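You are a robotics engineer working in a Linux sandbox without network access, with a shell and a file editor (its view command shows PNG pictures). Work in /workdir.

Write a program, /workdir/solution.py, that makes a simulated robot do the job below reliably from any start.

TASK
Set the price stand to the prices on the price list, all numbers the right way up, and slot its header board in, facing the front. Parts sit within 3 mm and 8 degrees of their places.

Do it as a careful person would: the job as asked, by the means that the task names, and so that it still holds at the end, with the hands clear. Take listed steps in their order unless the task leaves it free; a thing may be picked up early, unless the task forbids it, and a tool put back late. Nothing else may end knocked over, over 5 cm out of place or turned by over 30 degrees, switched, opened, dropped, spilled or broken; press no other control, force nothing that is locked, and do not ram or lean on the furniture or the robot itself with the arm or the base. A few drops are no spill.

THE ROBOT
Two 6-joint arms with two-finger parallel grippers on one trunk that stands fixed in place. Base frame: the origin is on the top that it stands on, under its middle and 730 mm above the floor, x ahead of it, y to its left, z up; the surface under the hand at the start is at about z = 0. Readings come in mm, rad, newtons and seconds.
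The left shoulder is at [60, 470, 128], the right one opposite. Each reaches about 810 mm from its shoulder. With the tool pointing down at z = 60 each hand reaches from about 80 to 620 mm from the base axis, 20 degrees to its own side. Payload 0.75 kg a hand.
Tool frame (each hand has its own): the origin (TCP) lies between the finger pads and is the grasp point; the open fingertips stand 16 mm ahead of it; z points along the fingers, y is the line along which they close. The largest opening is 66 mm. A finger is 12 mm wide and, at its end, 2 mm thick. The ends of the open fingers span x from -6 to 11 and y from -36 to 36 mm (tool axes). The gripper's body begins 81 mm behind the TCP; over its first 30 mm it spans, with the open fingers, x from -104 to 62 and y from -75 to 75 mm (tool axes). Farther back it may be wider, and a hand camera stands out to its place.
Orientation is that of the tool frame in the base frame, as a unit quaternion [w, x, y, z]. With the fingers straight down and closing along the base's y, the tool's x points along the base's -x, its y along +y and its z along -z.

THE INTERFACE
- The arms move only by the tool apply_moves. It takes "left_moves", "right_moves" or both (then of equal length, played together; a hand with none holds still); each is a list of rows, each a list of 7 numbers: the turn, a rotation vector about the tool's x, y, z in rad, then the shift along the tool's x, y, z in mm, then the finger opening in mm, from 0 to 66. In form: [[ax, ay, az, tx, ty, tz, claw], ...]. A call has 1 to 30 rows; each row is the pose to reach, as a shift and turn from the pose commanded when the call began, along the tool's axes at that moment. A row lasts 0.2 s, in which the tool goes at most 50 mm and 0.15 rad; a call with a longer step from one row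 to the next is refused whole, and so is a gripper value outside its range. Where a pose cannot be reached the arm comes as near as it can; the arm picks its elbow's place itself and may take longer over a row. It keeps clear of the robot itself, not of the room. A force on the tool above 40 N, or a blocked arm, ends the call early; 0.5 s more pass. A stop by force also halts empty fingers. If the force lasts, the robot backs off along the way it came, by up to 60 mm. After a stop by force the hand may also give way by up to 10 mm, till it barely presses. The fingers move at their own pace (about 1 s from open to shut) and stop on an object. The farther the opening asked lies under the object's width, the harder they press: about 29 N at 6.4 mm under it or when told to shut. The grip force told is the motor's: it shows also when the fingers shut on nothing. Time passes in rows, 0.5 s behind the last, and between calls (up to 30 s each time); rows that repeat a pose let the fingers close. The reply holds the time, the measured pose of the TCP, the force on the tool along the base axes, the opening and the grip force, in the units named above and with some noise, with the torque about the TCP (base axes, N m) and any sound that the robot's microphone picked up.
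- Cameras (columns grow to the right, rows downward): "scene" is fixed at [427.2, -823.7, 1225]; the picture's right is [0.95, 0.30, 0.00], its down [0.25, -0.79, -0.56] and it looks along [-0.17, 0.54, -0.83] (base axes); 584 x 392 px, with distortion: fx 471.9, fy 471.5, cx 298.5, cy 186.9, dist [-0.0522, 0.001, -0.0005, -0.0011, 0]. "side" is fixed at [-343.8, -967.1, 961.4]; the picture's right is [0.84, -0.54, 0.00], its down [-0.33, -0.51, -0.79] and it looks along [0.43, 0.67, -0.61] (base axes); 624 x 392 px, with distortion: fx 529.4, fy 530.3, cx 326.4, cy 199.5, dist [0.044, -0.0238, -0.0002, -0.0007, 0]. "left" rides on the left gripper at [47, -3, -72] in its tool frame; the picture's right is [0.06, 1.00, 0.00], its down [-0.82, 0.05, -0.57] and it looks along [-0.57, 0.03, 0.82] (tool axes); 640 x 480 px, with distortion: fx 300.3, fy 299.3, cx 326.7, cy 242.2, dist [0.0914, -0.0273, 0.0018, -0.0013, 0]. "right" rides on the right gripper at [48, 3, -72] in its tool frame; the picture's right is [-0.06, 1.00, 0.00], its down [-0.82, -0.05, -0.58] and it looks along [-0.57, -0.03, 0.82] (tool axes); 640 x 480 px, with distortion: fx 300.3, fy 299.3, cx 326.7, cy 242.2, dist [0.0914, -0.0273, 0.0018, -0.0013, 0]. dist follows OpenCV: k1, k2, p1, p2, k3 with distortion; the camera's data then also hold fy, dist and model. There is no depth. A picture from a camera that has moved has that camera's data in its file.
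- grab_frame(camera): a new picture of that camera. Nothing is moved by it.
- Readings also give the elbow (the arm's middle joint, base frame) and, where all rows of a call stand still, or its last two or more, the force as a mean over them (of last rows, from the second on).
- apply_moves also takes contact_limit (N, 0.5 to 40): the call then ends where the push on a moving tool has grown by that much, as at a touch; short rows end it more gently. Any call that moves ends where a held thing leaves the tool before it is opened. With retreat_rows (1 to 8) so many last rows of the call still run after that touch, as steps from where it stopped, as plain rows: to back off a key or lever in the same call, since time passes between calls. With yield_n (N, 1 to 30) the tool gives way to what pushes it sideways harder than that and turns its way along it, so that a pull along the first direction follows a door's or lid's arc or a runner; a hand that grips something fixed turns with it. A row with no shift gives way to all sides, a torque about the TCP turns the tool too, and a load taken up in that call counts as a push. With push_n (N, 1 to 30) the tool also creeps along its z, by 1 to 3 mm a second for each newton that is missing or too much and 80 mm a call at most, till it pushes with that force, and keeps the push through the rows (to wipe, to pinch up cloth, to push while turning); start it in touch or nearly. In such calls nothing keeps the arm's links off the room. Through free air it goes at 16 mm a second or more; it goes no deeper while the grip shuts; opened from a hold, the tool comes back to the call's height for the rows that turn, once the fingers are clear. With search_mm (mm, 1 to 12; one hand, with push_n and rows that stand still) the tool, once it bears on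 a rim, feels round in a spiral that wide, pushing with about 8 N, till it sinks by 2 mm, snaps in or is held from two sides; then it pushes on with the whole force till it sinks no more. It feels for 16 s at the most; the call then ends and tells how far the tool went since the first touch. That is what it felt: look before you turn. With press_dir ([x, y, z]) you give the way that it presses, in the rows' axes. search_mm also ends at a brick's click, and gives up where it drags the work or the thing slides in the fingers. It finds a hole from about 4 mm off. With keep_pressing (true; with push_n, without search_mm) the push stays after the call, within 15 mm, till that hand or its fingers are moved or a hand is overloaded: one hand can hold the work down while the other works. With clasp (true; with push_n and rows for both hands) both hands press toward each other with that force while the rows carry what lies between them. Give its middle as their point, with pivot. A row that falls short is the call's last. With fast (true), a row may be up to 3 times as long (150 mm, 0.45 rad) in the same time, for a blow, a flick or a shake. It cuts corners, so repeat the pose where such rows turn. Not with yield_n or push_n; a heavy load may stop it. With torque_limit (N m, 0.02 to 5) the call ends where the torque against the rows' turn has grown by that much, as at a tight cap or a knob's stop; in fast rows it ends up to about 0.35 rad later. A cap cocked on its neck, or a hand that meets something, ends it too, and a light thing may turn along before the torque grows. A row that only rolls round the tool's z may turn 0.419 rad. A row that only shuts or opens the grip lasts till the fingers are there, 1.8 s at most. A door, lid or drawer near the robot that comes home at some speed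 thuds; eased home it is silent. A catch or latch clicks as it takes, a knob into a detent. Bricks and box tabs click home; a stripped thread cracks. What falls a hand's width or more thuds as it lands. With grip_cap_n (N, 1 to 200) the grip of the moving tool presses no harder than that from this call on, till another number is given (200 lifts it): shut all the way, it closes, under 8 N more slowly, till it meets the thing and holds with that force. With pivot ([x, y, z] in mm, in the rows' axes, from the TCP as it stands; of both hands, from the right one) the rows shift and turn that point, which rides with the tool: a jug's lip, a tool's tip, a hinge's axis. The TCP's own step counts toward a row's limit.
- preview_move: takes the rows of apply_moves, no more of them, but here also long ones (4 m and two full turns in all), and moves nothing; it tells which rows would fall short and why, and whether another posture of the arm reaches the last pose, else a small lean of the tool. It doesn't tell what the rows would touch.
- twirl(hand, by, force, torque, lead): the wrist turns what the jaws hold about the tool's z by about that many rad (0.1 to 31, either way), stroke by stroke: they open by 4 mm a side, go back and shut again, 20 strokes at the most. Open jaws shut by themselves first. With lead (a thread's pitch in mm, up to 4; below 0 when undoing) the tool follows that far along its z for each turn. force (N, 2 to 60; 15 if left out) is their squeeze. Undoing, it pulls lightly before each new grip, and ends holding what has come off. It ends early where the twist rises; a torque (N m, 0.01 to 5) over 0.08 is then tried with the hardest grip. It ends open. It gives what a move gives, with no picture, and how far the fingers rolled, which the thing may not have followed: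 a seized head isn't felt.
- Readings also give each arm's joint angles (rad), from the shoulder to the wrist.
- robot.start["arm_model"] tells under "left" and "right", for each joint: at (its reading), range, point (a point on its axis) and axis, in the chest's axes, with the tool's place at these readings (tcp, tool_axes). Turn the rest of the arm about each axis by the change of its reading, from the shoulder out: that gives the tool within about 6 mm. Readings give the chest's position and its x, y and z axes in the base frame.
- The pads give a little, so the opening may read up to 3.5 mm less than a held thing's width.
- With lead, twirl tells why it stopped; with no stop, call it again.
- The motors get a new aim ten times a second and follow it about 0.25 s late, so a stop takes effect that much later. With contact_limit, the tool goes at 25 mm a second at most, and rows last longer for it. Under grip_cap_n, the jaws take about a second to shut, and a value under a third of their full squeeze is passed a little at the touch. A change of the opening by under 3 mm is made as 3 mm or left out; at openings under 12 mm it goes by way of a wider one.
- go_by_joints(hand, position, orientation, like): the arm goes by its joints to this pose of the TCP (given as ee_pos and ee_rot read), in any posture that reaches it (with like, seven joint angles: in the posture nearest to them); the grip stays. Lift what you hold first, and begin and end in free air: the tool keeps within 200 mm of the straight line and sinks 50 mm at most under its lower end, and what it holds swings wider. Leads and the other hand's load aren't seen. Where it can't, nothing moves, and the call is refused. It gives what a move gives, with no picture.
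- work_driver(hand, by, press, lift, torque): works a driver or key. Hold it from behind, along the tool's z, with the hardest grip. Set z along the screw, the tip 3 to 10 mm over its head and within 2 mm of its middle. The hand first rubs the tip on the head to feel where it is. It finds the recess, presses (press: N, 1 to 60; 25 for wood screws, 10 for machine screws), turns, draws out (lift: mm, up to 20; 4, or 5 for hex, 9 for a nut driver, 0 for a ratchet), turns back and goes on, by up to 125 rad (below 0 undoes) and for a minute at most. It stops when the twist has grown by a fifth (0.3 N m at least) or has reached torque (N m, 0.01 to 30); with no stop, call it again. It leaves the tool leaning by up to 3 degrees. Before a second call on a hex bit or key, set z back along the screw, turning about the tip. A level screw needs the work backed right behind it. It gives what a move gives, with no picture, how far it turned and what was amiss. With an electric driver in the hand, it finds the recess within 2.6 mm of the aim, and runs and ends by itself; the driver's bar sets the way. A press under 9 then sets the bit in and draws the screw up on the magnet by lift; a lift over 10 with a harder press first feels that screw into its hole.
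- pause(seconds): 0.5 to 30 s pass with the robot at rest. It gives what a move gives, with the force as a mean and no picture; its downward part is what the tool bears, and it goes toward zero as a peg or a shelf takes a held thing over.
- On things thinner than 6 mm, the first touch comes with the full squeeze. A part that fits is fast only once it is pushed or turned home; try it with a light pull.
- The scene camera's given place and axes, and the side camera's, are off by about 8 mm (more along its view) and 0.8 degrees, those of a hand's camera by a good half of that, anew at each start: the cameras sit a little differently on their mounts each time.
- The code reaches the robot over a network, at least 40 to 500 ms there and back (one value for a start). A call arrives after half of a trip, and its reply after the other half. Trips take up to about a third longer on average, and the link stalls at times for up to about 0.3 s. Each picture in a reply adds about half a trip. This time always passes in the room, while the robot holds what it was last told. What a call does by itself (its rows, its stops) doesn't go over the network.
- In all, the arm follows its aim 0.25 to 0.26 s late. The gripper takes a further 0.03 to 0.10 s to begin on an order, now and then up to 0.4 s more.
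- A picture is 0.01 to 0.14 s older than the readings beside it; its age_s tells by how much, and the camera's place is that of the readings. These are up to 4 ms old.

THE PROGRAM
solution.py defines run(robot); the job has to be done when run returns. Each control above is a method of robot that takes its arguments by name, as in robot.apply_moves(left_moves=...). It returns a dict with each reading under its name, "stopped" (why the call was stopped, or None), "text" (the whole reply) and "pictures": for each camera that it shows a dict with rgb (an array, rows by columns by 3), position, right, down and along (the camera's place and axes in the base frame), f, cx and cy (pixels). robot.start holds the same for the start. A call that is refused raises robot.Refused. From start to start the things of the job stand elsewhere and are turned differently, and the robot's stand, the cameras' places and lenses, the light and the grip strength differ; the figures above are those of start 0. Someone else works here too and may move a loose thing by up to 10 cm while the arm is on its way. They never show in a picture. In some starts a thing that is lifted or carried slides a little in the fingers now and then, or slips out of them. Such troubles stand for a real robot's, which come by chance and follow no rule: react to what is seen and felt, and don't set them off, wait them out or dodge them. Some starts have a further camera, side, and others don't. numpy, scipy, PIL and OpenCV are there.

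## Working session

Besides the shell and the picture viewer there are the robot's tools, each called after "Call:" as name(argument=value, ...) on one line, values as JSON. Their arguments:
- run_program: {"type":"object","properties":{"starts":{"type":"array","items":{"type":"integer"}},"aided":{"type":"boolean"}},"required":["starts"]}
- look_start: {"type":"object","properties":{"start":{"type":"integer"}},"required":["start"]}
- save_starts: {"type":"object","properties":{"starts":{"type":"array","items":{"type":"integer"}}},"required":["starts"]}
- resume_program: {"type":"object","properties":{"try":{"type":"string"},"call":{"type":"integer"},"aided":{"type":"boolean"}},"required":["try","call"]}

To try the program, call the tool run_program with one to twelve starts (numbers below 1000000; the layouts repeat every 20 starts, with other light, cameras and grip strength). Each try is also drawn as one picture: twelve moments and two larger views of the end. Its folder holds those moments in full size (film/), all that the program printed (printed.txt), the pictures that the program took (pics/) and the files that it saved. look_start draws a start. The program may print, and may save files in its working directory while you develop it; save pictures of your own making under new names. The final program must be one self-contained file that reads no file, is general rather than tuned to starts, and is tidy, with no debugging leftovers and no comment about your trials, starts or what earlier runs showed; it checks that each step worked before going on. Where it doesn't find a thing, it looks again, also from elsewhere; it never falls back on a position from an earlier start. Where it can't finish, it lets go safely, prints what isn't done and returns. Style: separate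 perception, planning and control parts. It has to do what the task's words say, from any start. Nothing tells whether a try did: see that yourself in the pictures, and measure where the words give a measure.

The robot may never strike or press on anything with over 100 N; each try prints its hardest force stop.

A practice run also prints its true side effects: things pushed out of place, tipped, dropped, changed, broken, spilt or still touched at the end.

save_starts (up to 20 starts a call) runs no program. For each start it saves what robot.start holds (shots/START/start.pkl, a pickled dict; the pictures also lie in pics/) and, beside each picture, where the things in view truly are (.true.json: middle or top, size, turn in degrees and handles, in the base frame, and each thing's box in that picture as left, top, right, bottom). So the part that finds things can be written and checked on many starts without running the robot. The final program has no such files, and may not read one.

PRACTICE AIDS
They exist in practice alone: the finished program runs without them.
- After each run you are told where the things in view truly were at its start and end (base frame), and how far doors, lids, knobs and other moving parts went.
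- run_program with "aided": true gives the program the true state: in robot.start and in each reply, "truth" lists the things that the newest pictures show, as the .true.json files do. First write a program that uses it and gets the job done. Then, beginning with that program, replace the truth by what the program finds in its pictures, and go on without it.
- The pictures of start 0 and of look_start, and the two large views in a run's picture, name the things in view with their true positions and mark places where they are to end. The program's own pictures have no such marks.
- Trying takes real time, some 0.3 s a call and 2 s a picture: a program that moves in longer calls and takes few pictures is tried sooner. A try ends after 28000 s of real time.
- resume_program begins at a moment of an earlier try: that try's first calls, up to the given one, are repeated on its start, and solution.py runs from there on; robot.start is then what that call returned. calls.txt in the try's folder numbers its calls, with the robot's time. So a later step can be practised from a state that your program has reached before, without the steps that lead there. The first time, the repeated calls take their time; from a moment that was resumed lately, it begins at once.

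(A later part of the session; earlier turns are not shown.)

```bash
cd /workdir && cat parts/40_world.py parts/45_scene.py
```

```text
# ======================================================================
# Perception: a map of the table, estimated together with the arms' errors
# ======================================================================

class ArmModel:
    """Where an arm's tool and camera truly are at given joint readings. The errors are
    six joint offsets, a twist of the arm's foot and a twist of its hand."""

    SIZE = 18

    def __init__(self, kinematics, mount):
        self.kinematics, self.mount = kinematics, mount
        self.shoulder = pose(None, kinematics.shoulder)
        self.set_errors(np.zeros(self.SIZE))
        self.stiffness = np.diag(1 / np.repeat([0.06, 0.06, 0.015, 5, 0.02, 3], 3) ** 2)
        for waist, lift, bend, roll in grid((-0.8, 0.8), (0.0, 0.6), (1.0, 1.7), (-1.5, 1.5)):
            tool, slopes = self.slopes(np.array([waist, lift - 0.9, bend, 0, 2.47 - lift - bend, roll]))
            fingertip = (adjoint(inverse(tool)) @ slopes)[3:] / 25
            self.stiffness += fingertip.T @ fingertip

    def set_errors(self, errors):
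        self.errors = errors
        self.foot = self.shoulder @ twist(errors[6:12]) @ inverse(self.shoulder)
        self.hand = twist(errors[12:])
        self.from_foot, self.from_hand = inverse(self.foot), inverse(self.hand)

    def tool(self, angles):
        return self.foot @ self.kinematics.tool(angles + self.errors[:6]) @ self.hand

    def angles(self, tool):
        return self.kinematics.solve(self.from_foot @ tool @ self.from_hand) - self.errors[:6]

    def slopes(self, angles):
        """The tool's pose, and its twist in the base frame per unit of each error."""
        tool, points, axes = self.kinematics.chain(angles + self.errors[:6])
        tool = self.foot @ tool @ self.hand
        joints = adjoint(self.foot) @ np.hstack([axes, np.cross(points, axes)]).T
        return tool, np.hstack([joints, adjoint(self.shoulder), adjoint(tool)])


ON_TABLE = spread((0.05, 0.05, 60), (500, 500, 0.1))
VIEW_DOUBT = spread(0.2, 0.8)
FIT_DOUBT = spread(0.1, 0.2)


@dataclass(eq=False)
class Thing:
    """A thing on the table. Its kind is a block's digit or a name; `leeway` is the
    covariance with which it may lie off the pose `rest`."""
    kind: object
    rest: np.ndarray
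    leeway: np.ndarray

    def __post_init__(self):
        self.place, self.present = self.rest, True


@dataclass(eq=False)
class Shot:
    """What one picture showed, as (thing, pose in the camera's frame, information)."""
    model: ArmModel
    angles: np.ndarray
    sightings: list = field(default_factory=list)
    slip: np.ndarray = field(default_factory=lambda: np.zeros(6))

    @property
    def tool(self):
        return self.model.tool(self.angles) @ twist(self.slip)

    @property
    def camera(self):
        return self.tool @ self.model.mount

    def add(self, thing, fit):
        self.sightings.append((thing, fit.seen_as, fit.information_with(FIT_DOUBT)))


def levelled(frame, height=0.0):
    return flat_pose(frame[0, 3], frame[1, 3], yaw_of(frame), height)


class World:
    """A least-squares estimate of all things' places and both arms' errors."""

    GATE = 30.0

    def __init__(self, models):
        self.models, self.things, self.shots = models, [], []
        self.adjust()

    def _columns(self):
        columns, start = {}, 0
        for item, size in [(model, model.SIZE) for model in self.models] + [(thing, 6) for thing in self.things]:
            columns[item], start = np.arange(start, start + size), start + size
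        return columns, start

    def _equations(self, shot):
        """A shot's normal equations, with the slip of its own camera solved out."""
        tool, slopes = shot.model.slopes(shot.angles)
        to_camera = inverse(tool @ twist(shot.slip) @ shot.model.mount)
        moves = np.hstack([adjoint(tool), slopes])
        count = len(shot.sightings)
        jacobian = np.hstack([np.vstack([-adjoint(inverse(thing.place)) @ moves for thing, _, _ in shot.sightings]),
                              np.eye(6 * count)]).reshape(count, 6, -1)
        misses = np.array([untwist(inverse(seen_as) @ to_camera @ thing.place) for thing, seen_as, _ in shot.sightings])
        information = np.array([sighting[2] for sighting in shot.sightings])
        stiffness, weights, own = np.linalg.inv(VIEW_DOUBT), np.ones(count), jacobian[..., :6]
        for _ in range(3):
            weighted = (information * weights[:, None, None] @ own).reshape(-1, 6).T
            loose = np.linalg.solve(weighted @ own.reshape(-1, 6) + 1e-3 * stiffness, -weighted @ misses.ravel())
            left = misses + own @ loose
            weights = 1 / (1 + np.einsum("ki,kij,kj->k", left, information, left) / 25)
        weighted = (information * weights[:, None, None] @ jacobian).reshape(6 * count, -1).T
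        matrix, pull = weighted @ jacobian.reshape(6 * count, -1), -weighted @ misses.ravel()
        pull[:6] -= stiffness @ shot.slip
        slip = np.linalg.solve(matrix[:6, :6] + stiffness, np.column_stack([pull[:6], matrix[:6, 6:]]))
        return matrix[6:, 6:] - matrix[6:, :6] @ slip[:, 1:], pull[6:] - matrix[6:, :6] @ slip[:, 0], slip

    def adjust(self, rounds=1):
        self.columns, size = self._columns()
        for _ in range(rounds):
            matrix, pull, slips = np.zeros((size, size)), np.zeros(size), []
            parts = [(self.columns[model], model.stiffness, -model.stiffness @ model.errors) for model in self.models]
            for thing in self.things:
                stiffness = np.linalg.inv(thing.leeway)
                parts.append((self.columns[thing], stiffness, stiffness @ untwist(inverse(thing.place) @ thing.rest)))
            for shot in self.shots:
                if shot.sightings:
                    columns = np.concatenate([self.columns[shot.model]] + [self.columns[s[0]] for s in shot.sightings])
                    *part, slip = self._equations(shot)
                    parts.append((columns, *part))
                    slips.append((shot, columns, slip))
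            for columns, part_matrix, part_pull in parts:
                matrix[np.ix_(columns, columns)] += part_matrix
                pull[columns] += part_pull
            self.covariance = np.linalg.inv(matrix)
            step = self.covariance @ pull
            for model in self.models:
                model.set_errors(model.errors + step[self.columns[model]])
            for thing in self.things:
                thing.place = thing.place @ twist(step[self.columns[thing]])
            for shot, columns, slip in slips:
                shot.slip = shot.slip + slip[:, 0] - slip[:, 1:] @ step[columns]

    def camera_doubt(self, shot):
        """The covariance of a shot's camera, before what it shows is taken into account."""
        tool, slopes = shot.model.slopes(shot.angles)
        slopes, columns = adjoint(inverse(tool @ shot.model.mount)) @ slopes, self.columns[shot.model]
        return slopes @ self.covariance[np.ix_(columns, columns)] @ slopes.T + 4 * VIEW_DOUBT

    def enter(self, shot, finds):
        """Maps finds (kind, Fit); each joins a known thing that it can well be."""
        known = [thing for thing in self.things if thing.present]
        new = [Thing(kind, levelled(shot.camera @ fit.seen_as), ON_TABLE) for kind, fit in finds]
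        for thing, (_, fit) in zip(new, finds):
            shot.add(thing, fit)
        self.things += new
        self.adjust(2)
        pairs = [(one, other) for one in new for other in known
                 if one.kind == other.kind and close(one.place, other.place, 50, 20)]
        same = max((self._pairing(pairs, first) for first in pairs), key=lambda result: result[0], default=(0, {}))[1]
        shot.sightings = [(same.get(thing, thing), *rest) for thing, *rest in shot.sightings]
        self.things = [thing for thing in self.things if thing not in same]
        self.adjust()
        return [same.get(thing, thing) for thing in new]

    def _pairing(self, pairs, first):
        """Takes the `first` pair to be one thing, then ever the pair that fits best."""
        difference = np.zeros((len(pairs), 3, len(self.covariance)))
        for rows, (one, other) in zip(difference, pairs):
            rows[:, self.columns[one][2:5]], rows[:, self.columns[other][2:5]] = np.eye(3), -np.eye(3)
        difference = difference.reshape(3 * len(pairs), -1)
        doubt = difference @ self.covariance @ difference.T + np.diag(np.tile([1.5 * DEG, 1, 1], len(pairs)) ** 2)
        gaps = np.concatenate([untwist(inverse(other.place) @ one.place)[2:5] for one, other in pairs])
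        rows = {pair: slice(3 * k, 3 * k + 3) for k, pair in enumerate(pairs)}
        merit, same, choices = 0.0, {}, [first]
        while choices:
            misfits = [gaps[rows[pair]] @ np.linalg.solve(doubt[rows[pair], rows[pair]], gaps[rows[pair]])
                       for pair in choices]
            if min(misfits) > self.GATE:
                break
            one, other = choices[np.argmin(misfits)]
            merit, same[one], taken = merit + self.GATE - min(misfits), other, rows[one, other]
            gain = doubt[:, taken] @ np.linalg.inv(doubt[taken, taken])
            gaps, doubt = gaps - gain @ gaps[taken], doubt - gain @ doubt[taken]
            choices = [(one, other) for one, other in pairs if one not in same and other not in same.values()]
        return merit, same
class Scene:
    """What is known of the table: the map, the pictures behind it, and the work done so far."""

    LEEWAY = {STAND: ON_TABLE, BOARD: spread((1, 0.2, 60), (500, 500, 0.3))}

    def __init__(self, models):
        self.world, self.table = World(models), Table()
        self.sights = []
        self.fixtures = {}
        self.list_place = None
        self.seated = {}
        self.holder_place = None

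    @property
    def stand(self):
        return self.fixtures[STAND].place

    @property
    def blocks(self):
        return [thing for thing in self.world.things if thing.present and not isinstance(thing.kind, Shape)]

    def views(self, count=0):
        """The latest pictures, with the best estimate of where they were taken from."""
        for view, shot in self.sights[-count:]:
            view.camera = shot.camera
        return [view for view, _ in self.sights[-count:]]

    def solids(self, but=(), stand=None):
        """All that is on the table, as (solid, pose); `stand` supposes another place for the stand."""
        solids = [(BLOCK.solid, thing.place) for thing in self.blocks if thing not in but]
        if STAND in self.fixtures:
            stand = self.stand if stand is None else stand
            solids += [((BOARD if hole == SLOT else BLOCK).solid, stand @ STAND.seat(hole))
                       for hole in self.seated if hole not in but]
            solids += [(step, stand) for step in STAND.solids if STAND not in but]
        if BOARD in self.fixtures and BOARD not in but:
            solids.append((BOARD.solid, self.fixtures[BOARD].place))
        for solid, place in ((BOARD.holder, self.holder_place), (LIST.solid, self.list_place)):
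            if place is not None:
                solids.append((solid, place))
        return solids

    def obstacles(self, but=()):
        return self.solids(but) + self.table.clutter()

    def track(self, shape, view, place, doubt, reaches):
        """Fits a large thing near a place, leaving out what other things hide of it."""
        screens = [(solid, raised(where, -1.4) if solid is BLOCK.solid else where, 1.0)
                   for solid, where in self.solids(stand=place if shape is STAND else None) + view.robot
                   if solid not in shape.solids]
        return (STAND.filled(frozenset(self.seated)) if shape is STAND else shape).track(view, place, doubt, reaches, screens)

    def take_in(self, view, shot):
        """Adds a picture to the map, and returns the blocks that it shows."""
        self.world.shots.append(shot)
        self.sights = self.sights[-23:] + [(view, shot)]
        view.camera = shot.camera
        doubt = self.world.camera_doubt(shot)
        for shape in list(self.fixtures):
            self._follow(shape, view, shot, doubt)
        self.world.adjust()
        view.camera = shot.camera
        finds = []
        for digit, _, fit in BLOCK.find(view):
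            place = view.camera @ fit.seen_as
            height_doubt = math.sqrt(doubt_of(fit.seen_as, doubt)[5, 5]) + (norm(fit.seen_as[:3, 3]) / 150) ** 2
            if abs(place[2, 3]) < 1.5 + 3 * height_doubt and tilt_of(place) < 14 * DEG and not self._on_stand(view, place):
                finds.append((digit, fit))
        seen = self.world.enter(shot, finds)
        view.camera = shot.camera
        for thing in self.blocks:
            if thing not in seen and any(close(thing.place, other.place, 20, 180) for other in seen):
                thing.present = False
        self.table.take_in(view, self.solids())
        return seen

    def _on_stand(self, view, place):
        """Whether the line of sight to a block's foot meets the stand."""
        if STAND not in self.fixtures:
            return False
        foot, eye = carry(inverse(self.stand), [place[:3, 3] * (1, 1, 0) + UP, view.camera[:3, 3]])
        return any(step.hides(foot[None], eye, 0.0)[0] for step in STAND.solids)

    def _follow(self, shape, view, shot, camera_doubt):
        """Sights a fixture again; if it has been shifted, it is mapped anew."""
        thing = self.fixtures[shape]
        guess = inverse(view.camera) @ thing.place
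        doubt = doubt_of(guess, camera_doubt)
        fit = self.track(shape, view, thing.place, doubt + spread((0.1, 0.1, 1.5), (3, 3, 0.1)), (12, 8, 4, 2))
        if fit is None or fit.share < 0.75:
            return
        miss = untwist(inverse(guess) @ fit.seen_as)
        if miss @ np.linalg.solve(doubt + np.linalg.inv(fit.information + np.eye(6) * 1e-2), miss) > 40:
            thing = self.map_anew(shape, view.camera @ fit.seen_as)
        shot.add(thing, fit)

    def map_anew(self, shape, place):
        if shape in self.fixtures:
            self.fixtures[shape].present = False
        self.fixtures[shape] = Thing(shape, levelled(place, shape.REST_HEIGHT), self.LEEWAY[shape])
        self.world.things.append(self.fixtures[shape])
        if shape is BOARD:
            self.holder_place = self.fixtures[shape].place
        for thing in self.blocks:
            thing.present = shape.solids[0].distance(carry(inverse(place) @ thing.place, 5 * UP)) > 7
        return self.fixtures[shape]

    def find(self, shape, count=0):
        """Looks for a large thing anywhere in the latest pictures."""
        views = self.views(count)
        trials = [[self.track(shape, view, place, spread((1.5, 1.5, 4), (9, 9, 4)), (16, 10, 6, 3, 2))
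                   for view in views] for place in shape.candidates(views, 5)]
        fits = max(trials, key=lambda fits: sum(len(fit.agreeing) * fit.share ** 6 for fit in fits if fit), default=[])
        good = [(view, shot, fit) for (view, shot), fit in zip(self.sights[-count:], fits) if fit and fit.share > 0.8]
        if sum(len(fit.agreeing) for _, _, fit in good) < 70:
            return False
        view, _, fit = max(good, key=lambda sight: len(sight[2].agreeing) / norm(sight[2].seen_as[:3, 3]))
        place = view.camera @ fit.seen_as
        if shape is LIST:
            self.list_place = levelled(place)
            return True
        thing = self.map_anew(shape, place)
        for view, shot, fit in good:
            if close(view.camera @ fit.seen_as, place, 15, 6):
                shot.add(thing, fit)
        self.world.adjust(3)
        return True

    def prices(self):
        views = self.views()
        fits = [(view, LIST.track(view, self.list_place, spread(1.5, 6), (12, 6, 3, 2))) for view in views]
        return read_prices([(view, fit.seen_as) for view, fit in fits if fit and fit.share > 0.75],
                           [(view, seen_as) for view, shot in self.sights
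                            for thing, seen_as, _ in shot.sightings if thing.kind is STAND])

    def as_last_seen(self, thing):
        """A thing's place according to the latest picture alone; None if it isn't in it."""
        shot = self.sights[-1][1]
        for other, seen_as, information in shot.sightings:
            if other is thing:
                return blend(thing.place, spread((0.3, 0.3, 1), (1.5, 1.5, 0.7)), shot.camera @ seen_as, information)[0]
        return None

    def stand_as_last_seen(self):
        return self.as_last_seen(self.fixtures[STAND])

    def block_as_last_seen(self, thing):
        if thing.kind is not STRAY:
            return self.as_last_seen(thing)
        place, _, fit = refit_stray(self.views(1)[0], thing.place, spread_about(shift(*BLOCK.MIDDLE), 1.5, 1.2),
                                    self.solids([thing]), (9, 6, 3, 2))
        return place if len(fit.agreeing) >= 12 and fit.share > 0.55 else None

    def _cream_solids(self):
        return self.solids([STAND]) + [(STAND.label_solid, self.stand @ STAND.label(row)) for row in range(STAND.ROWS)]

    def suspects(self):
        """Where the latest picture shows something cream that may be a fallen block."""
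        view, points = self.views(1)[0], []
        mask = (stray_evidence(view, self._cream_solids()) > 0.5).astype(np.uint8)
        _, labels, stats, middles = cv2.connectedComponentsWithStats(cv2.morphologyEx(mask, cv2.MORPH_OPEN, disc(7)))
        thickness = 2 * cv2.distanceTransform(mask, cv2.DIST_L2, 3)
        for label, middle in enumerate(middles[1:], 1):
            ray = np.vstack([view.at_height([middle], height) for height in range(70, 13, -2)])
            feet = carry(inverse(self.stand), ray - BLOCK.MIDDLE)
            point = next(iter(ray[np.any([step.distance(feet) < 0 for step in STAND.solids], 0)]), ray[-1])
            scale = carry(inverse(view.camera), point)[2] / view.focal[0]
            if (scale < 1.4 and 100 < stats[label, cv2.CC_STAT_AREA] * scale ** 2 < 3000
                    and thickness[labels == label].max() * scale > 8 and self.table.is_clear_at(point)):
                points.append(point)
        return points

    def map_stray(self, point, count):
        """Maps the block, if it is one, that the latest pictures show near a point."""
        place = fit_stray(self.views(count), point, self.solids(), self._cream_solids())
        if place is not None and all(solid.distance(carry(inverse(where) @ place, BLOCK.MIDDLE)) > 3
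                                     for solid, where in self.solids()):
            self.world.things.append(Thing(STRAY, place, FIT_DOUBT))

    def unseat(self, hole):
        """Has a seated block count as one that lies about."""
        del self.seated[hole]
        self.world.things.append(Thing(STRAY, self.stand @ STAND.seat(hole), FIT_DOUBT))
        return self.world.things[-1]

    def block_in_hole(self, hole):
        """Whether the latest picture shows the right digit seated in a hole."""
        view, stand, digit = self.sights[-1][0], self.stand_as_last_seen(), self.seated[hole]
        if stand is None:
            return False
        seat = stand @ STAND.seat(hole)
        screens = [(solid, inverse(seat) @ place, 0.0) for solid, place in self.solids([hole])
                   if solid is BLOCK.solid] + [(Solid.box((-60, -60, 0), (60, 60, STAND.HOLE_DEPTH)), np.eye(4), 1.0)]
        fit = BLOCK.track(view, digit, inverse(view.camera) @ seat, spread(3, 3), screens=screens)
        return (fit is not None and close(view.camera @ fit.seen_as, seat, 2.2, 5)
                and BLOCK.read(view, fit.seen_as).argmax() == digit)
```

```bash
cd /workdir && cat parts/50_planning.py parts/55_handover.py parts/60_control.py
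```

```text
# ======================================================================
# Planning: room for the hand, grips and paths
# ======================================================================

def finger_solid(side):
    return Solid(*([(x, side * y, z) for x, y in ((x0, y0), (x1, y0), (x1, y1), (x0, y1))]
                   for x0, x1, y0, y1, z in ((-2.6, 7.4, 0, 2.2, TIP_REACH), (-31, 33, 6, 37, -66))))


FINGERS = {side: finger_solid(side) for side in (-1, 1)}
HAND_BODY = [Solid.box((-28, -80, -115), (28, 80, -68)), Solid.box((25, -15, -102), (64, 15, -72)),
             Solid(*([(x, y, z) for x, z in ((-30, -95), (-97, -92), (-124, -135), (-85, -160), (-30, -160))]
                     for y in (-30, 30))),
             Solid.box((-42, -42, -240), (42, 42, -112))]
FOREARM = Solid.box((-30, -42, -36), (330, 42, 36))
BODY_MARGIN = 7.0
OPEN = 66.0
ROBOT_BODY = [(solid, np.eye(4)) for solid in (Solid.octagon(48, 95), Solid.box((-80, -30, 95), (28, 30, 500)))]
ROBOT_BODY += [(Solid.octagon(*size), shift(60, y, 0)) for size in ((106, 9), (78, 85), (60, 170)) for y in (-470, 470)]


def hand_solids(tool, opening):
    """The hand's parts as (solid, pose, the extra room it wants)."""
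    return ([(FINGERS[side], tool @ shift(0, side * opening / 2, 0), 0.0) for side in FINGERS]
            + [(solid, tool, BODY_MARGIN) for solid in HAND_BODY])


def forearm_solid(model, tool):
    _, points, axes = model.kinematics.chain(model.angles(tool))
    return FOREARM, pose(np.column_stack([axes[3], axes[2], np.cross(axes[3], axes[2])]), points[2]), BODY_MARGIN


class Room:
    """The obstacles above the table."""

    AMPLE = 25.0

    def __init__(self, solids, body=ROBOT_BODY):
        self.solids = [*solids, *body]
        self.middles = np.array([carry(place, solid.middle) for solid, place in self.solids])
        self.radii = np.array([solid.radius for solid, _ in self.solids])
        self.inverses = [inverse(place) for _, place in self.solids]

    def clearance(self, parts, table=True):
        """The least distance of some parts (solid, pose, margin) from the obstacles and the table."""
        least = self.AMPLE
        for part, place, margin in parts:
            if table:
                least = min(least, carry(place, part.corners)[:, 2].min() - margin)
            to_part = inverse(place)
            for k in np.flatnonzero(part.distance(carry(to_part, self.middles)) - self.radii - margin < least):
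                solid, where = self.solids[k]
                relative = self.inverses[k] @ place
                if (carry(relative, part.corners) @ solid.normals.T - solid.offsets).min(0).max() - margin < least:
                    least = min(least, solid.distance(carry(relative, part.wire)).min() - margin,
                                part.distance(carry(to_part @ where, solid.wire)).min() - margin)
        return least


def strain(model, tool, least_slack=16):
    """A cost that rises as the arm nears the ends of its range; infinite beyond them."""
    kinematics, angles = model.kinematics, model.angles(tool)
    slack = kinematics.slack(angles)
    play = min((angles - kinematics.limits[:, 0]).min(), (kinematics.limits[:, 1] - angles).min(), angles[4] - 0.25)
    if slack < least_slack or play < least_slack / 200:
        return math.inf
    return max(0, 1 - slack / 60) ** 2 + max(0, 1 - play / 0.35) ** 2


def downward(yaw, lean=0.0):
    """The tool pointing down with its camera on the side opposite to `yaw`; a lean
    turns the fingers toward the camera's side."""
    return pose(turn((0, 0, yaw)) @ turn((0, math.pi + lean, 0)))


def lean_of(tool):
    return math.pi - tilt_of(tool)


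def above(tool, height):
    """The tool drawn up in the plane between its fingers."""
    return shift(*height * unit(UP - tool[2, 1] * tool[:3, 1])) @ tool


@dataclass(eq=False)
class Hold:
    """A way to hold a thing: the tool's pose in its frame, its width there, and how much worse than the best it is."""
    tool: np.ndarray
    width: float
    cost: float


@dataclass(eq=False)
class Grip:
    """A hold that an arm can take, or let go of, at some place."""
    model: ArmModel
    hold: Hold
    opening: float
    cost: float


BLOCK_HOLDS = [Hold(shift(0, 0, 14 + 4 * math.cos(lean)) @ downward(quarter * math.pi / 2, lean)
                    @ shift(-PAD_MIDDLE, 0, -11 - shallow), 2 * BLOCK.HALF, 0.6 * (quarter % 2) + shallow / 4)
               for quarter, lean, shallow in grid(range(4), np.arange(-180, 180, 7.5) * DEG, (0, 6))
               if not shallow or abs(lean) > 40 * DEG]
BLOCK_HOLDS += [Hold(pose(turn((math.pi / 2, 0, 0)), (0, 5, 16)) @ downward(flip, lean) @ shift(-PAD_MIDDLE, 0, -13),
                     BLOCK.BACK, 2.0) for flip, lean in grid((0, math.pi), np.arange(-180, 180, 15) * DEG)]
TAKING, LEAVING = (20, 13, 7), (12, 7)


def grips(models, room, place, holds, gaps, strict=True):
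    """All grips that are in reach and have room at a thing's place, the best first, with the fingers
    open by the widest of the gaps that fits. Plans are made with strict margins, so that they
    still hold after a closer look."""
    found, (most_lean, slack, least_room) = [], (54, 16, 1.0) if strict else (68, 6, -1.5)
    for hold in holds:
        tool = place @ hold.tool
        if lean_of(tool) > most_lean * DEG or abs(tool[2, 1]) > math.sin((most_lean - 18) * DEG):
            continue
        strains = [strain(model, tool, slack) for model in models]
        strains = [cost + strain(model, above(tool, 50), slack / 2) if cost < math.inf else cost
                   for model, cost in zip(models, strains)]
        if min(strains) == math.inf:
            continue
        for gap in gaps:
            clearance = room.clearance(hand_solids(tool, hold.width + gap))
            if clearance > (least_room if gap == gaps[-1] else 3.0):
                cost = hold.cost + (lean_of(tool) / 0.6) ** 2 + (gaps[0] - gap) / 20 + 0.5 / max(clearance, 1)
                found += [Grip(model, hold, hold.width + gap, cost + extra) for model, extra in zip(models, strains)
                          if extra < math.inf and room.clearance([forearm_solid(model, tool)]) > 5 * least_room]
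                break
    return sorted(found, key=lambda grip: grip.cost)


@dataclass
class Transfer:
    """One carry. With `via`, it ends at that place on the table instead of the goal."""
    take: Grip
    leave: Grip
    cost: float
    via: np.ndarray = None


def direct_transfer(takes, leaves):
    matching = {(grip.model, grip.hold): grip for grip in leaves}
    return min((Transfer(take, leave, take.cost + leave.cost) for take in takes
                if (leave := matching.get((take.model, take.hold)))), key=lambda plan: plan.cost, default=None)


def free_spots(room, bare):
    """Those bare spots of the table that have room for a block, and the cost of using each."""
    space = Solid.box((-16, -16, 0), (16, 16, 30))
    clearances = [room.clearance([(space, shift(x, y), 0.0)], table=False) for x, y in bare]
    return [(x, y, (room.AMPLE - clearance) / 20) for (x, y), clearance in zip(bare, clearances) if clearance > 12]


def upright_grips(models):
    """The grips with which a block can be stood upright where nothing is in the way."""
    return [Grip(model, hold, OPEN, hold.cost + (lean_of(hold.tool) / 0.6) ** 2)
            for model in models for hold in BLOCK_HOLDS if lean_of(hold.tool) < 50 * DEG]


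def relayed_transfer(room, spots, place, takes, leaves, rests=(np.eye(4),)):
    """The best carry to one of the spots, where the block is left in one of the `rests`, so that
    it can be taken from there with one of the holds in `leaves`."""
    options = [(cost + math.dist((x, y), place[:2, 3]) / 1000, flat_pose(x, y, yaw) @ rest)
               for x, y, cost in spots for yaw in np.arange(0, 360, 45) * DEG for rest in rests]
    if not (options and takes and leaves):
        return None
    spot_costs, vias = map(np.array, zip(*options))
    tables = [np.array([grip.cost + rough_cost(grip.model, vias @ grip.hold.tool) for grip in side])
              for side in (takes, leaves)]
    costs, best = spot_costs + tables[0].min(0) + tables[1].min(0), None
    for k in np.argsort(costs)[:100]:
        if costs[k] >= (best.cost - 0.5 if best else math.inf):
            break
        legs = []
        for side, table, gaps in zip((takes, leaves), tables, (LEAVING, TAKING)):
            likely = [side[index] for index in np.argsort(table[:, k])[:8]]
            legs.append(direct_transfer(likely, grips(list({grip.model for grip in likely}), room, vias[k],
                                                      {grip.hold for grip in likely}, gaps)))
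        if all(legs):
            cost = legs[0].cost + legs[1].cost + spot_costs[k]
            if best is None or cost < best.cost:
                best = Transfer(legs[0].take, legs[0].leave, cost, vias[k])
    return best


def rough_cost(model, tools):
    """The cost of lean and stretch for many tool poses at once."""
    kinematics = model.kinematics
    wrists = tools[:, :3, 3] - tools[:, :3, :3] @ kinematics.hand
    slack = kinematics.upper + kinematics.fore - norm(wrists - kinematics.shoulder, axis=1)
    lean = np.arccos(np.clip(-tools[:, 2, 2], -1, 1))
    return np.where((slack > 25) & (lean < 54 * DEG), (lean / 0.6) ** 2 + 2 * np.maximum(0, 1 - slack / 65) ** 2, math.inf)


def sweep(model, start, end):
    """Tool poses from start to end: the TCP goes straight, and the wrist turns as its joints allow."""
    first, last = model.angles(start), model.angles(end)
    count = 1 + int(max(math.dist(start[:3, 3], end[:3, 3]) / 20, np.abs(last - first).max() / 0.12))
    tools = []
    for part in np.arange(1, count + 1) / count:
        turned = model.tool(first + part * (last - first))
        tools.append(pose(turned[:3, :3], (1 - part) * start[:3, 3] + part * end[:3, 3]))
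    return tools


def within_reach(model, tool):
    """The pose, drawn toward the shoulder if the arm would have to be fully stretched."""
    inward = unit((model.kinematics.shoulder - tool[:3, 3]) * (1, 1, 0))
    for _ in range(40):
        if model.kinematics.slack(model.angles(tool)) >= 7:
            break
        tool = shift(*(4 * inward)) @ tool
    return tool


def plan_path(model, room, start, end, parts_at):
    """The lowest clear path up, across and down; `parts_at` gives the moving solids at a tool pose."""
    needed = np.clip(min(room.clearance(parts_at(tool)) for tool in (raised(start, 80), end)) - 3, 3, 14)
    lowest = min(start[2, 3], end[2, 3])
    turning_place = (290, math.copysign(190, model.kinematics.shoulder[1]))
    options = [(lowest + rise, False) for rise in (0, 15, 30, 45, 60, 80, 110)] + [(max(lowest, z), True) for z in (150, 220)]
    for height, detour in options:
        stops = [within_reach(model, raised(tool, max(0, height - tool[2, 3]))) for tool in (start, end)]
        if detour:
            stops[1:1] = [pose(tool[:3, :3], (*turning_place, height)) for tool in (start, end)]
        across = [tool for one, other in zip(stops, stops[1:]) for tool in sweep(model, one, other)]
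        if all(room.clearance(parts_at(tool)) >= needed and strain(model, tool, 2) < math.inf for tool in across):
            return sweep(model, start, stops[0]) + across + sweep(model, stops[-1], end)
    return None


def viewpoint(model, room, now, target, sight, distance, spot=(0, -0.42, 1)):
    """A tool pose from which the camera has `target` near the line of sight `spot`, looking
    as nearly along `sight` as the arm allows; None if there is none."""
    ray = model.mount[:3, :3] @ unit(np.array(spot, float))
    options = []
    for yaw, lean, side in grid(np.arange(0, 360, 30), (-50, -35, -20, -5, 10, 25), (-25, 0, 25)) * DEG:
        turned = downward(yaw, lean) @ pose(turn((side, 0, 0)))
        tool = shift(*target) @ turned @ shift(*-(model.mount[:3, 3] + distance * ray))
        off = math.acos(np.clip(turned[:3, :3] @ ray @ sight, -1, 1))
        options.append(((off / 0.4) ** 2 + lean_of(tool) ** 2 + 0.3 * apart(tool, now)[1], tool))
    for cost, tool in sorted(options, key=lambda option: option[0]):
        if cost < 8 and strain(model, tool) < 0.6 and room.clearance(hand_solids(tool, OPEN)) > 20:
            return tool
    return None
# ======================================================================
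# Planning: holding the board, and passing it from hand to hand
# ======================================================================

def clear_of_board(tool):
    return Room([(BOARD.solid, np.eye(4))], ()).clearance([(solid, tool, 0.0) for solid in HAND_BODY], table=False) > 6


BOARD_HOLDS = [Hold(tool, 2 * BOARD.HALF_THICKNESS, (x / 70) ** 2)
               for x, flip, lean in grid((0, -30, 30, -55, 55), (0, math.pi), np.arange(-50, 51, 10) * DEG)
               if clear_of_board(tool := shift(x, 0, 40) @ downward(flip, lean) @ shift(-PAD_MIDDLE, 0, -11))]
PINCHING, ASTRIDE = (25, 13), 30.0


def backed(tool, distance):
    return tool @ shift(0, 0, -distance)


def hands_fit(giving, taking):
    """Whether two hands have room side by side at their holds, also while they come and go."""
    return all(Room([part[:2] for part in hand_solids(backed(giving.tool, one), ASTRIDE)], ())
               .clearance(hand_solids(backed(taking.tool, other), ASTRIDE), table=False) > 22
               for one, other in ((0, 0), (50, 0), (0, 50)))


def handed_transfer(room, takes, leaves):
    """The best way to pass the board in the air, at `via`, to a hand that can slot it in."""
    vias = np.array([flat_pose(x, y, yaw * DEG, z) @ twist(np.array([roll * DEG, 0, 0, 0, 0, 0]))
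                     @ twist(np.array([0, pitch * DEG, 0, 0, 0, 0])) for x, y, z, yaw, roll, pitch in
                     grid((260, 330), (-70, 0, 70), (130, 170), np.arange(0, 360, 30), (-45, 0, 45), (-25, 0, 25))])
    costs = {grip: rough_cost(grip.model, vias @ grip.hold.tool) for grip in takes + leaves}
    pairs = [(take.cost + 2 * leave.cost + (costs[take] + costs[leave]).min() / 2, take, leave)
             for take in takes for leave in leaves if take.model is not leave.model]
    for cost, take, leave in sorted(pairs, key=lambda pair: pair[0]):
        if cost == math.inf or not hands_fit(take.hold, leave.hold):
            continue
        for via in vias[np.argsort(costs[take] + costs[leave])[:60]]:
            tools = [(grip.model, via @ grip.hold.tool) for grip in (take, leave)]
            if all(strain(model, backed(tool, back)) < 0.7 for model, tool in tools for back in (0, 60)):
                one, other = (hand_solids(tool, ASTRIDE) + [forearm_solid(model, tool)] for model, tool in tools)
                if min(room.clearance(one + other + [(BOARD.solid, via, 0.0)]),
                       Room([part[:2] for part in one]).clearance(other)) > 18:
                    return Transfer(take, leave, cost, via)
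    return None
# ======================================================================
# Control: one arm with its gripper and camera
# ======================================================================

class Setback(Exception):
    """A step didn't work, so it is time to look and plan again."""


class Dropped(Setback):
    """The load has left the fingers."""


class Stuck(Exception):
    """The job can't go on."""


@dataclass
class Load:
    """What a hand holds: a block's digit or the board, its pose in the tool frame and its width."""
    kind: object
    in_hand: np.ndarray
    width: float

    @property
    def hold(self):
        return Hold(inverse(self.in_hand), self.width + PAD_GIVE, 0.0)

    @property
    def pad(self):
        """Where the fingers pinch it, in its own frame."""
        return inverse(self.in_hand) @ shift(PAD_MIDDLE, 0, 12)

    def solids(self, tool):
        return [(solid, tool @ self.in_hand) for solid in (BOARD.solids if self.kind is BOARD else [BLOCK.solid])]


class Hand:
    """Brings the true tool to wanted poses. The soft joints trail their command by their
    sag and by a band of friction, so each is led by that much in the way it has to go."""

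    SAG = np.array([0, 21 / 550, 10 / 290, 0, 0, 0]) / 1000
    DRAG = np.array([0, 14 / 550, 0, 0, 0, 0]) / 1000
    FRICTION = np.array([4.5, 0.5, 7, 2.5, 2.5, 5]) / 1000

    def __init__(self, robot, side):
        self.robot, self.side = robot, side
        self.kinematics = Kinematics(robot.start["arm_model"][side], robot.start["chest position"][2])
        self._read(robot.start)
        self.told_mount = inverse(self.reading) @ View(robot.start["pictures"][side]).told
        self.model = ArmModel(self.kinematics, self.told_mount)
        self.white = np.ones(3, np.float32)
        self.slip = np.eye(4)
        self.ways, self.bias = np.zeros(6), np.zeros(6)
        self.opening, self.load = OPEN, None
        self.aim = self.kinematics.tool(self.angles + self._bands(self.angles)[0])
        self.aim_is_known = False

    @property
    def tool(self):
        return self.model.tool(self.angles) @ self.slip

    def solids(self, tool, opening=0.0):
        """Forearm, hand and load with the tool at some pose."""
        held = [(*part, 0.0) for part in self.load.solids(tool)] if self.load else []
        return hand_solids(tool, max(self.width, opening)) + [forearm_solid(self.model, tool)] + held

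    def _read(self, reply):
        by_joints = self.kinematics.tool(self.kinematics.from_readings(reply[f"{self.side}_joint angles"]))
        self.reading = pose(by_joints[:3, :3], reply[f"{self.side}_ee_pos"])
        self.angles = self.kinematics.solve(self.reading)
        self.width = reply[f"{self.side}_gripper_width"]
        return reply

    def _bands(self, angles):
        """The middle and the half width of the band in which each joint trails its command."""
        _, points, axes = self.kinematics.chain(angles)
        levers = (np.cross(points[4] - points, UP) * axes).sum(1)
        return levers * self.SAG, self.FRICTION + np.abs(levers) * self.DRAG

    def restate_aim(self):
        """Rows count from the commanded pose, so that is set outright when it is in doubt."""
        if not self.aim_is_known:
            x, y, z, w = Rotation.from_matrix(self.aim[:3, :3]).as_quat().tolist()
            with suppress(self.robot.Refused):
                self.robot.go_by_joints(hand=self.side, position=self.aim[:3, 3].tolist(), orientation=[w, x, y, z])
                self.aim_is_known = True
            self._read(self.robot.pause(seconds=0.5))

    def _play(self, aims, **limits):
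        """Commands a row of poses; False if the robot stopped on the way."""
        steps, stopped = [], False
        for one, other in zip([self.aim] + aims, aims):
            distance, angle = apart(one, other)
            count = 1 + int(max(distance / 45, angle / 0.145))
            steps += [between(one, other, (k + 1) / count) for k in range(count)]
        while steps and not stopped:
            part, steps = steps[:30], steps[30:]
            rows = [[*untwist(inverse(self.aim) @ aim).tolist(), float(self.opening)] for aim in part]
            stopped = self._read(self.robot.apply_moves(**{f"{self.side}_moves": rows}, **limits))["stopped"]
            self.aim = self.reading if stopped else part[-1]
        if stopped:
            self.aim_is_known = False
            self._read(self.robot.pause(seconds=1.0))
        if self.load and self.width < 0.5 * self.load.width:
            self.load = None
            raise Dropped
        return not stopped

    def _learn(self, before):
        """Corrects the bands by how far the joints trail after a move from the angles `before`."""
        sag, band = self._bands(self.angles)
        lag, moved = self.kinematics.solve(self.aim) - self.angles - sag, self.angles - before
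        self.bias += 0.55 * (np.abs(moved) > 0.005) * (lag - np.sign(moved) * band - self.bias)
        self.bias = np.clip(self.bias, lag - band, lag + band)
        self.ways = (lag - self.bias) / band

    def follow(self, tools, **limits):
        """Moves the true tool through some poses and eases it to rest at the last."""
        path = [self.angles] + [self.model.angles(tool @ inverse(self.slip)) for tool in tools]
        path[-1:] = [path[-1] + part * (path[-2] - path[-1]) for part in (0.4, 0.12, 0, 0)]
        aims, turned_at, ways = [], self.angles, self.ways
        for angles in path[1:]:
            moving = (np.abs(angles - turned_at) > 0.002) | ((angles - turned_at) * ways > 0)
            ways = np.where(moving, np.sign(angles - turned_at), ways)
            turned_at = np.where(moving, angles, turned_at)
            sag, band = self._bands(angles)
            aims.append(self.kinematics.tool(angles + sag + ways * band))
        arrived, self.bias = self._play(aims, **limits), np.zeros(6)
        self._learn(path[-min(len(path), 7)])
        return arrived

    def steer(self, tool, **limits):
        """A short shift down and sideways, exact at the fingertips or the load's foot. It keeps the
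        commanded turn, since small changes of that come out unevenly, and seeks the shift that
        drags the joints into place."""
        point = self.load.in_hand[:3, 3] if self.load else (PAD_MIDDLE, 0, TIP_REACH)
        start, aims, aim, angles = carry(self.tool, point), [], self.aim, self.angles
        way = np.minimum(carry(tool, point) - start, (math.inf, math.inf, 0))
        sag, band = self._bands(angles)
        for part in (0.3, 0.65, 0.9, 1):
            for _ in range(9):
                free = self.kinematics.solve(aim) - sag - self.bias
                dragged = np.clip(angles, free - band, free + band)
                aim = shift(*0.6 * (start + part * way - carry(self.model.tool(dragged) @ self.slip, point))) @ aim
            aims.append(aim)
            angles = dragged
        before, arrived = self.angles, self._play(aims + [aim], **limits)
        self._learn(before)
        return arrived

    def home_in(self, tool, height):
        """Comes down to some height right above a pose."""
        self.follow([above(tool, height + rest) for rest in (20, 15, 10)])
        self.steer(above(tool, height))

    def press_to(self, tool, **limits):
        """Goes down to a pose, a second time if it falls short."""
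        if self.steer(tool, **limits) and self.tool[2, 3] > tool[2, 3] + 1.5:
            self.steer(tool, **limits)

    def feel_down(self, tool, radii):
        """Goes down to a pose. A load that bears on a rim above it is slid round in circles until it sinks."""
        bias = self.bias
        for radius, angle in [(0, 0), *grid(radii, np.arange(0, 360, 60) * DEG)]:
            self.bias = bias.copy()
            if not self.steer(shift(radius * math.cos(angle), radius * math.sin(angle)) @ tool):
                break
            if self.tool[2, 3] < tool[2, 3] + 3:
                return True
        return False

    def rise(self, height):
        return self.follow([above(self.tool, part) for part in np.linspace(3, height, 1 + int(height / 9))])

    def set_fingers(self, opening):
        self.opening, self.load = opening, None
        self._play([self.aim] * 4)

    def photograph(self):
        view = View(self.robot.grab_frame(camera=self.side)["pictures"][self.side])
        return view, Shot(self.model, self.kinematics.solve(view.told @ inverse(self.told_mount)))
```

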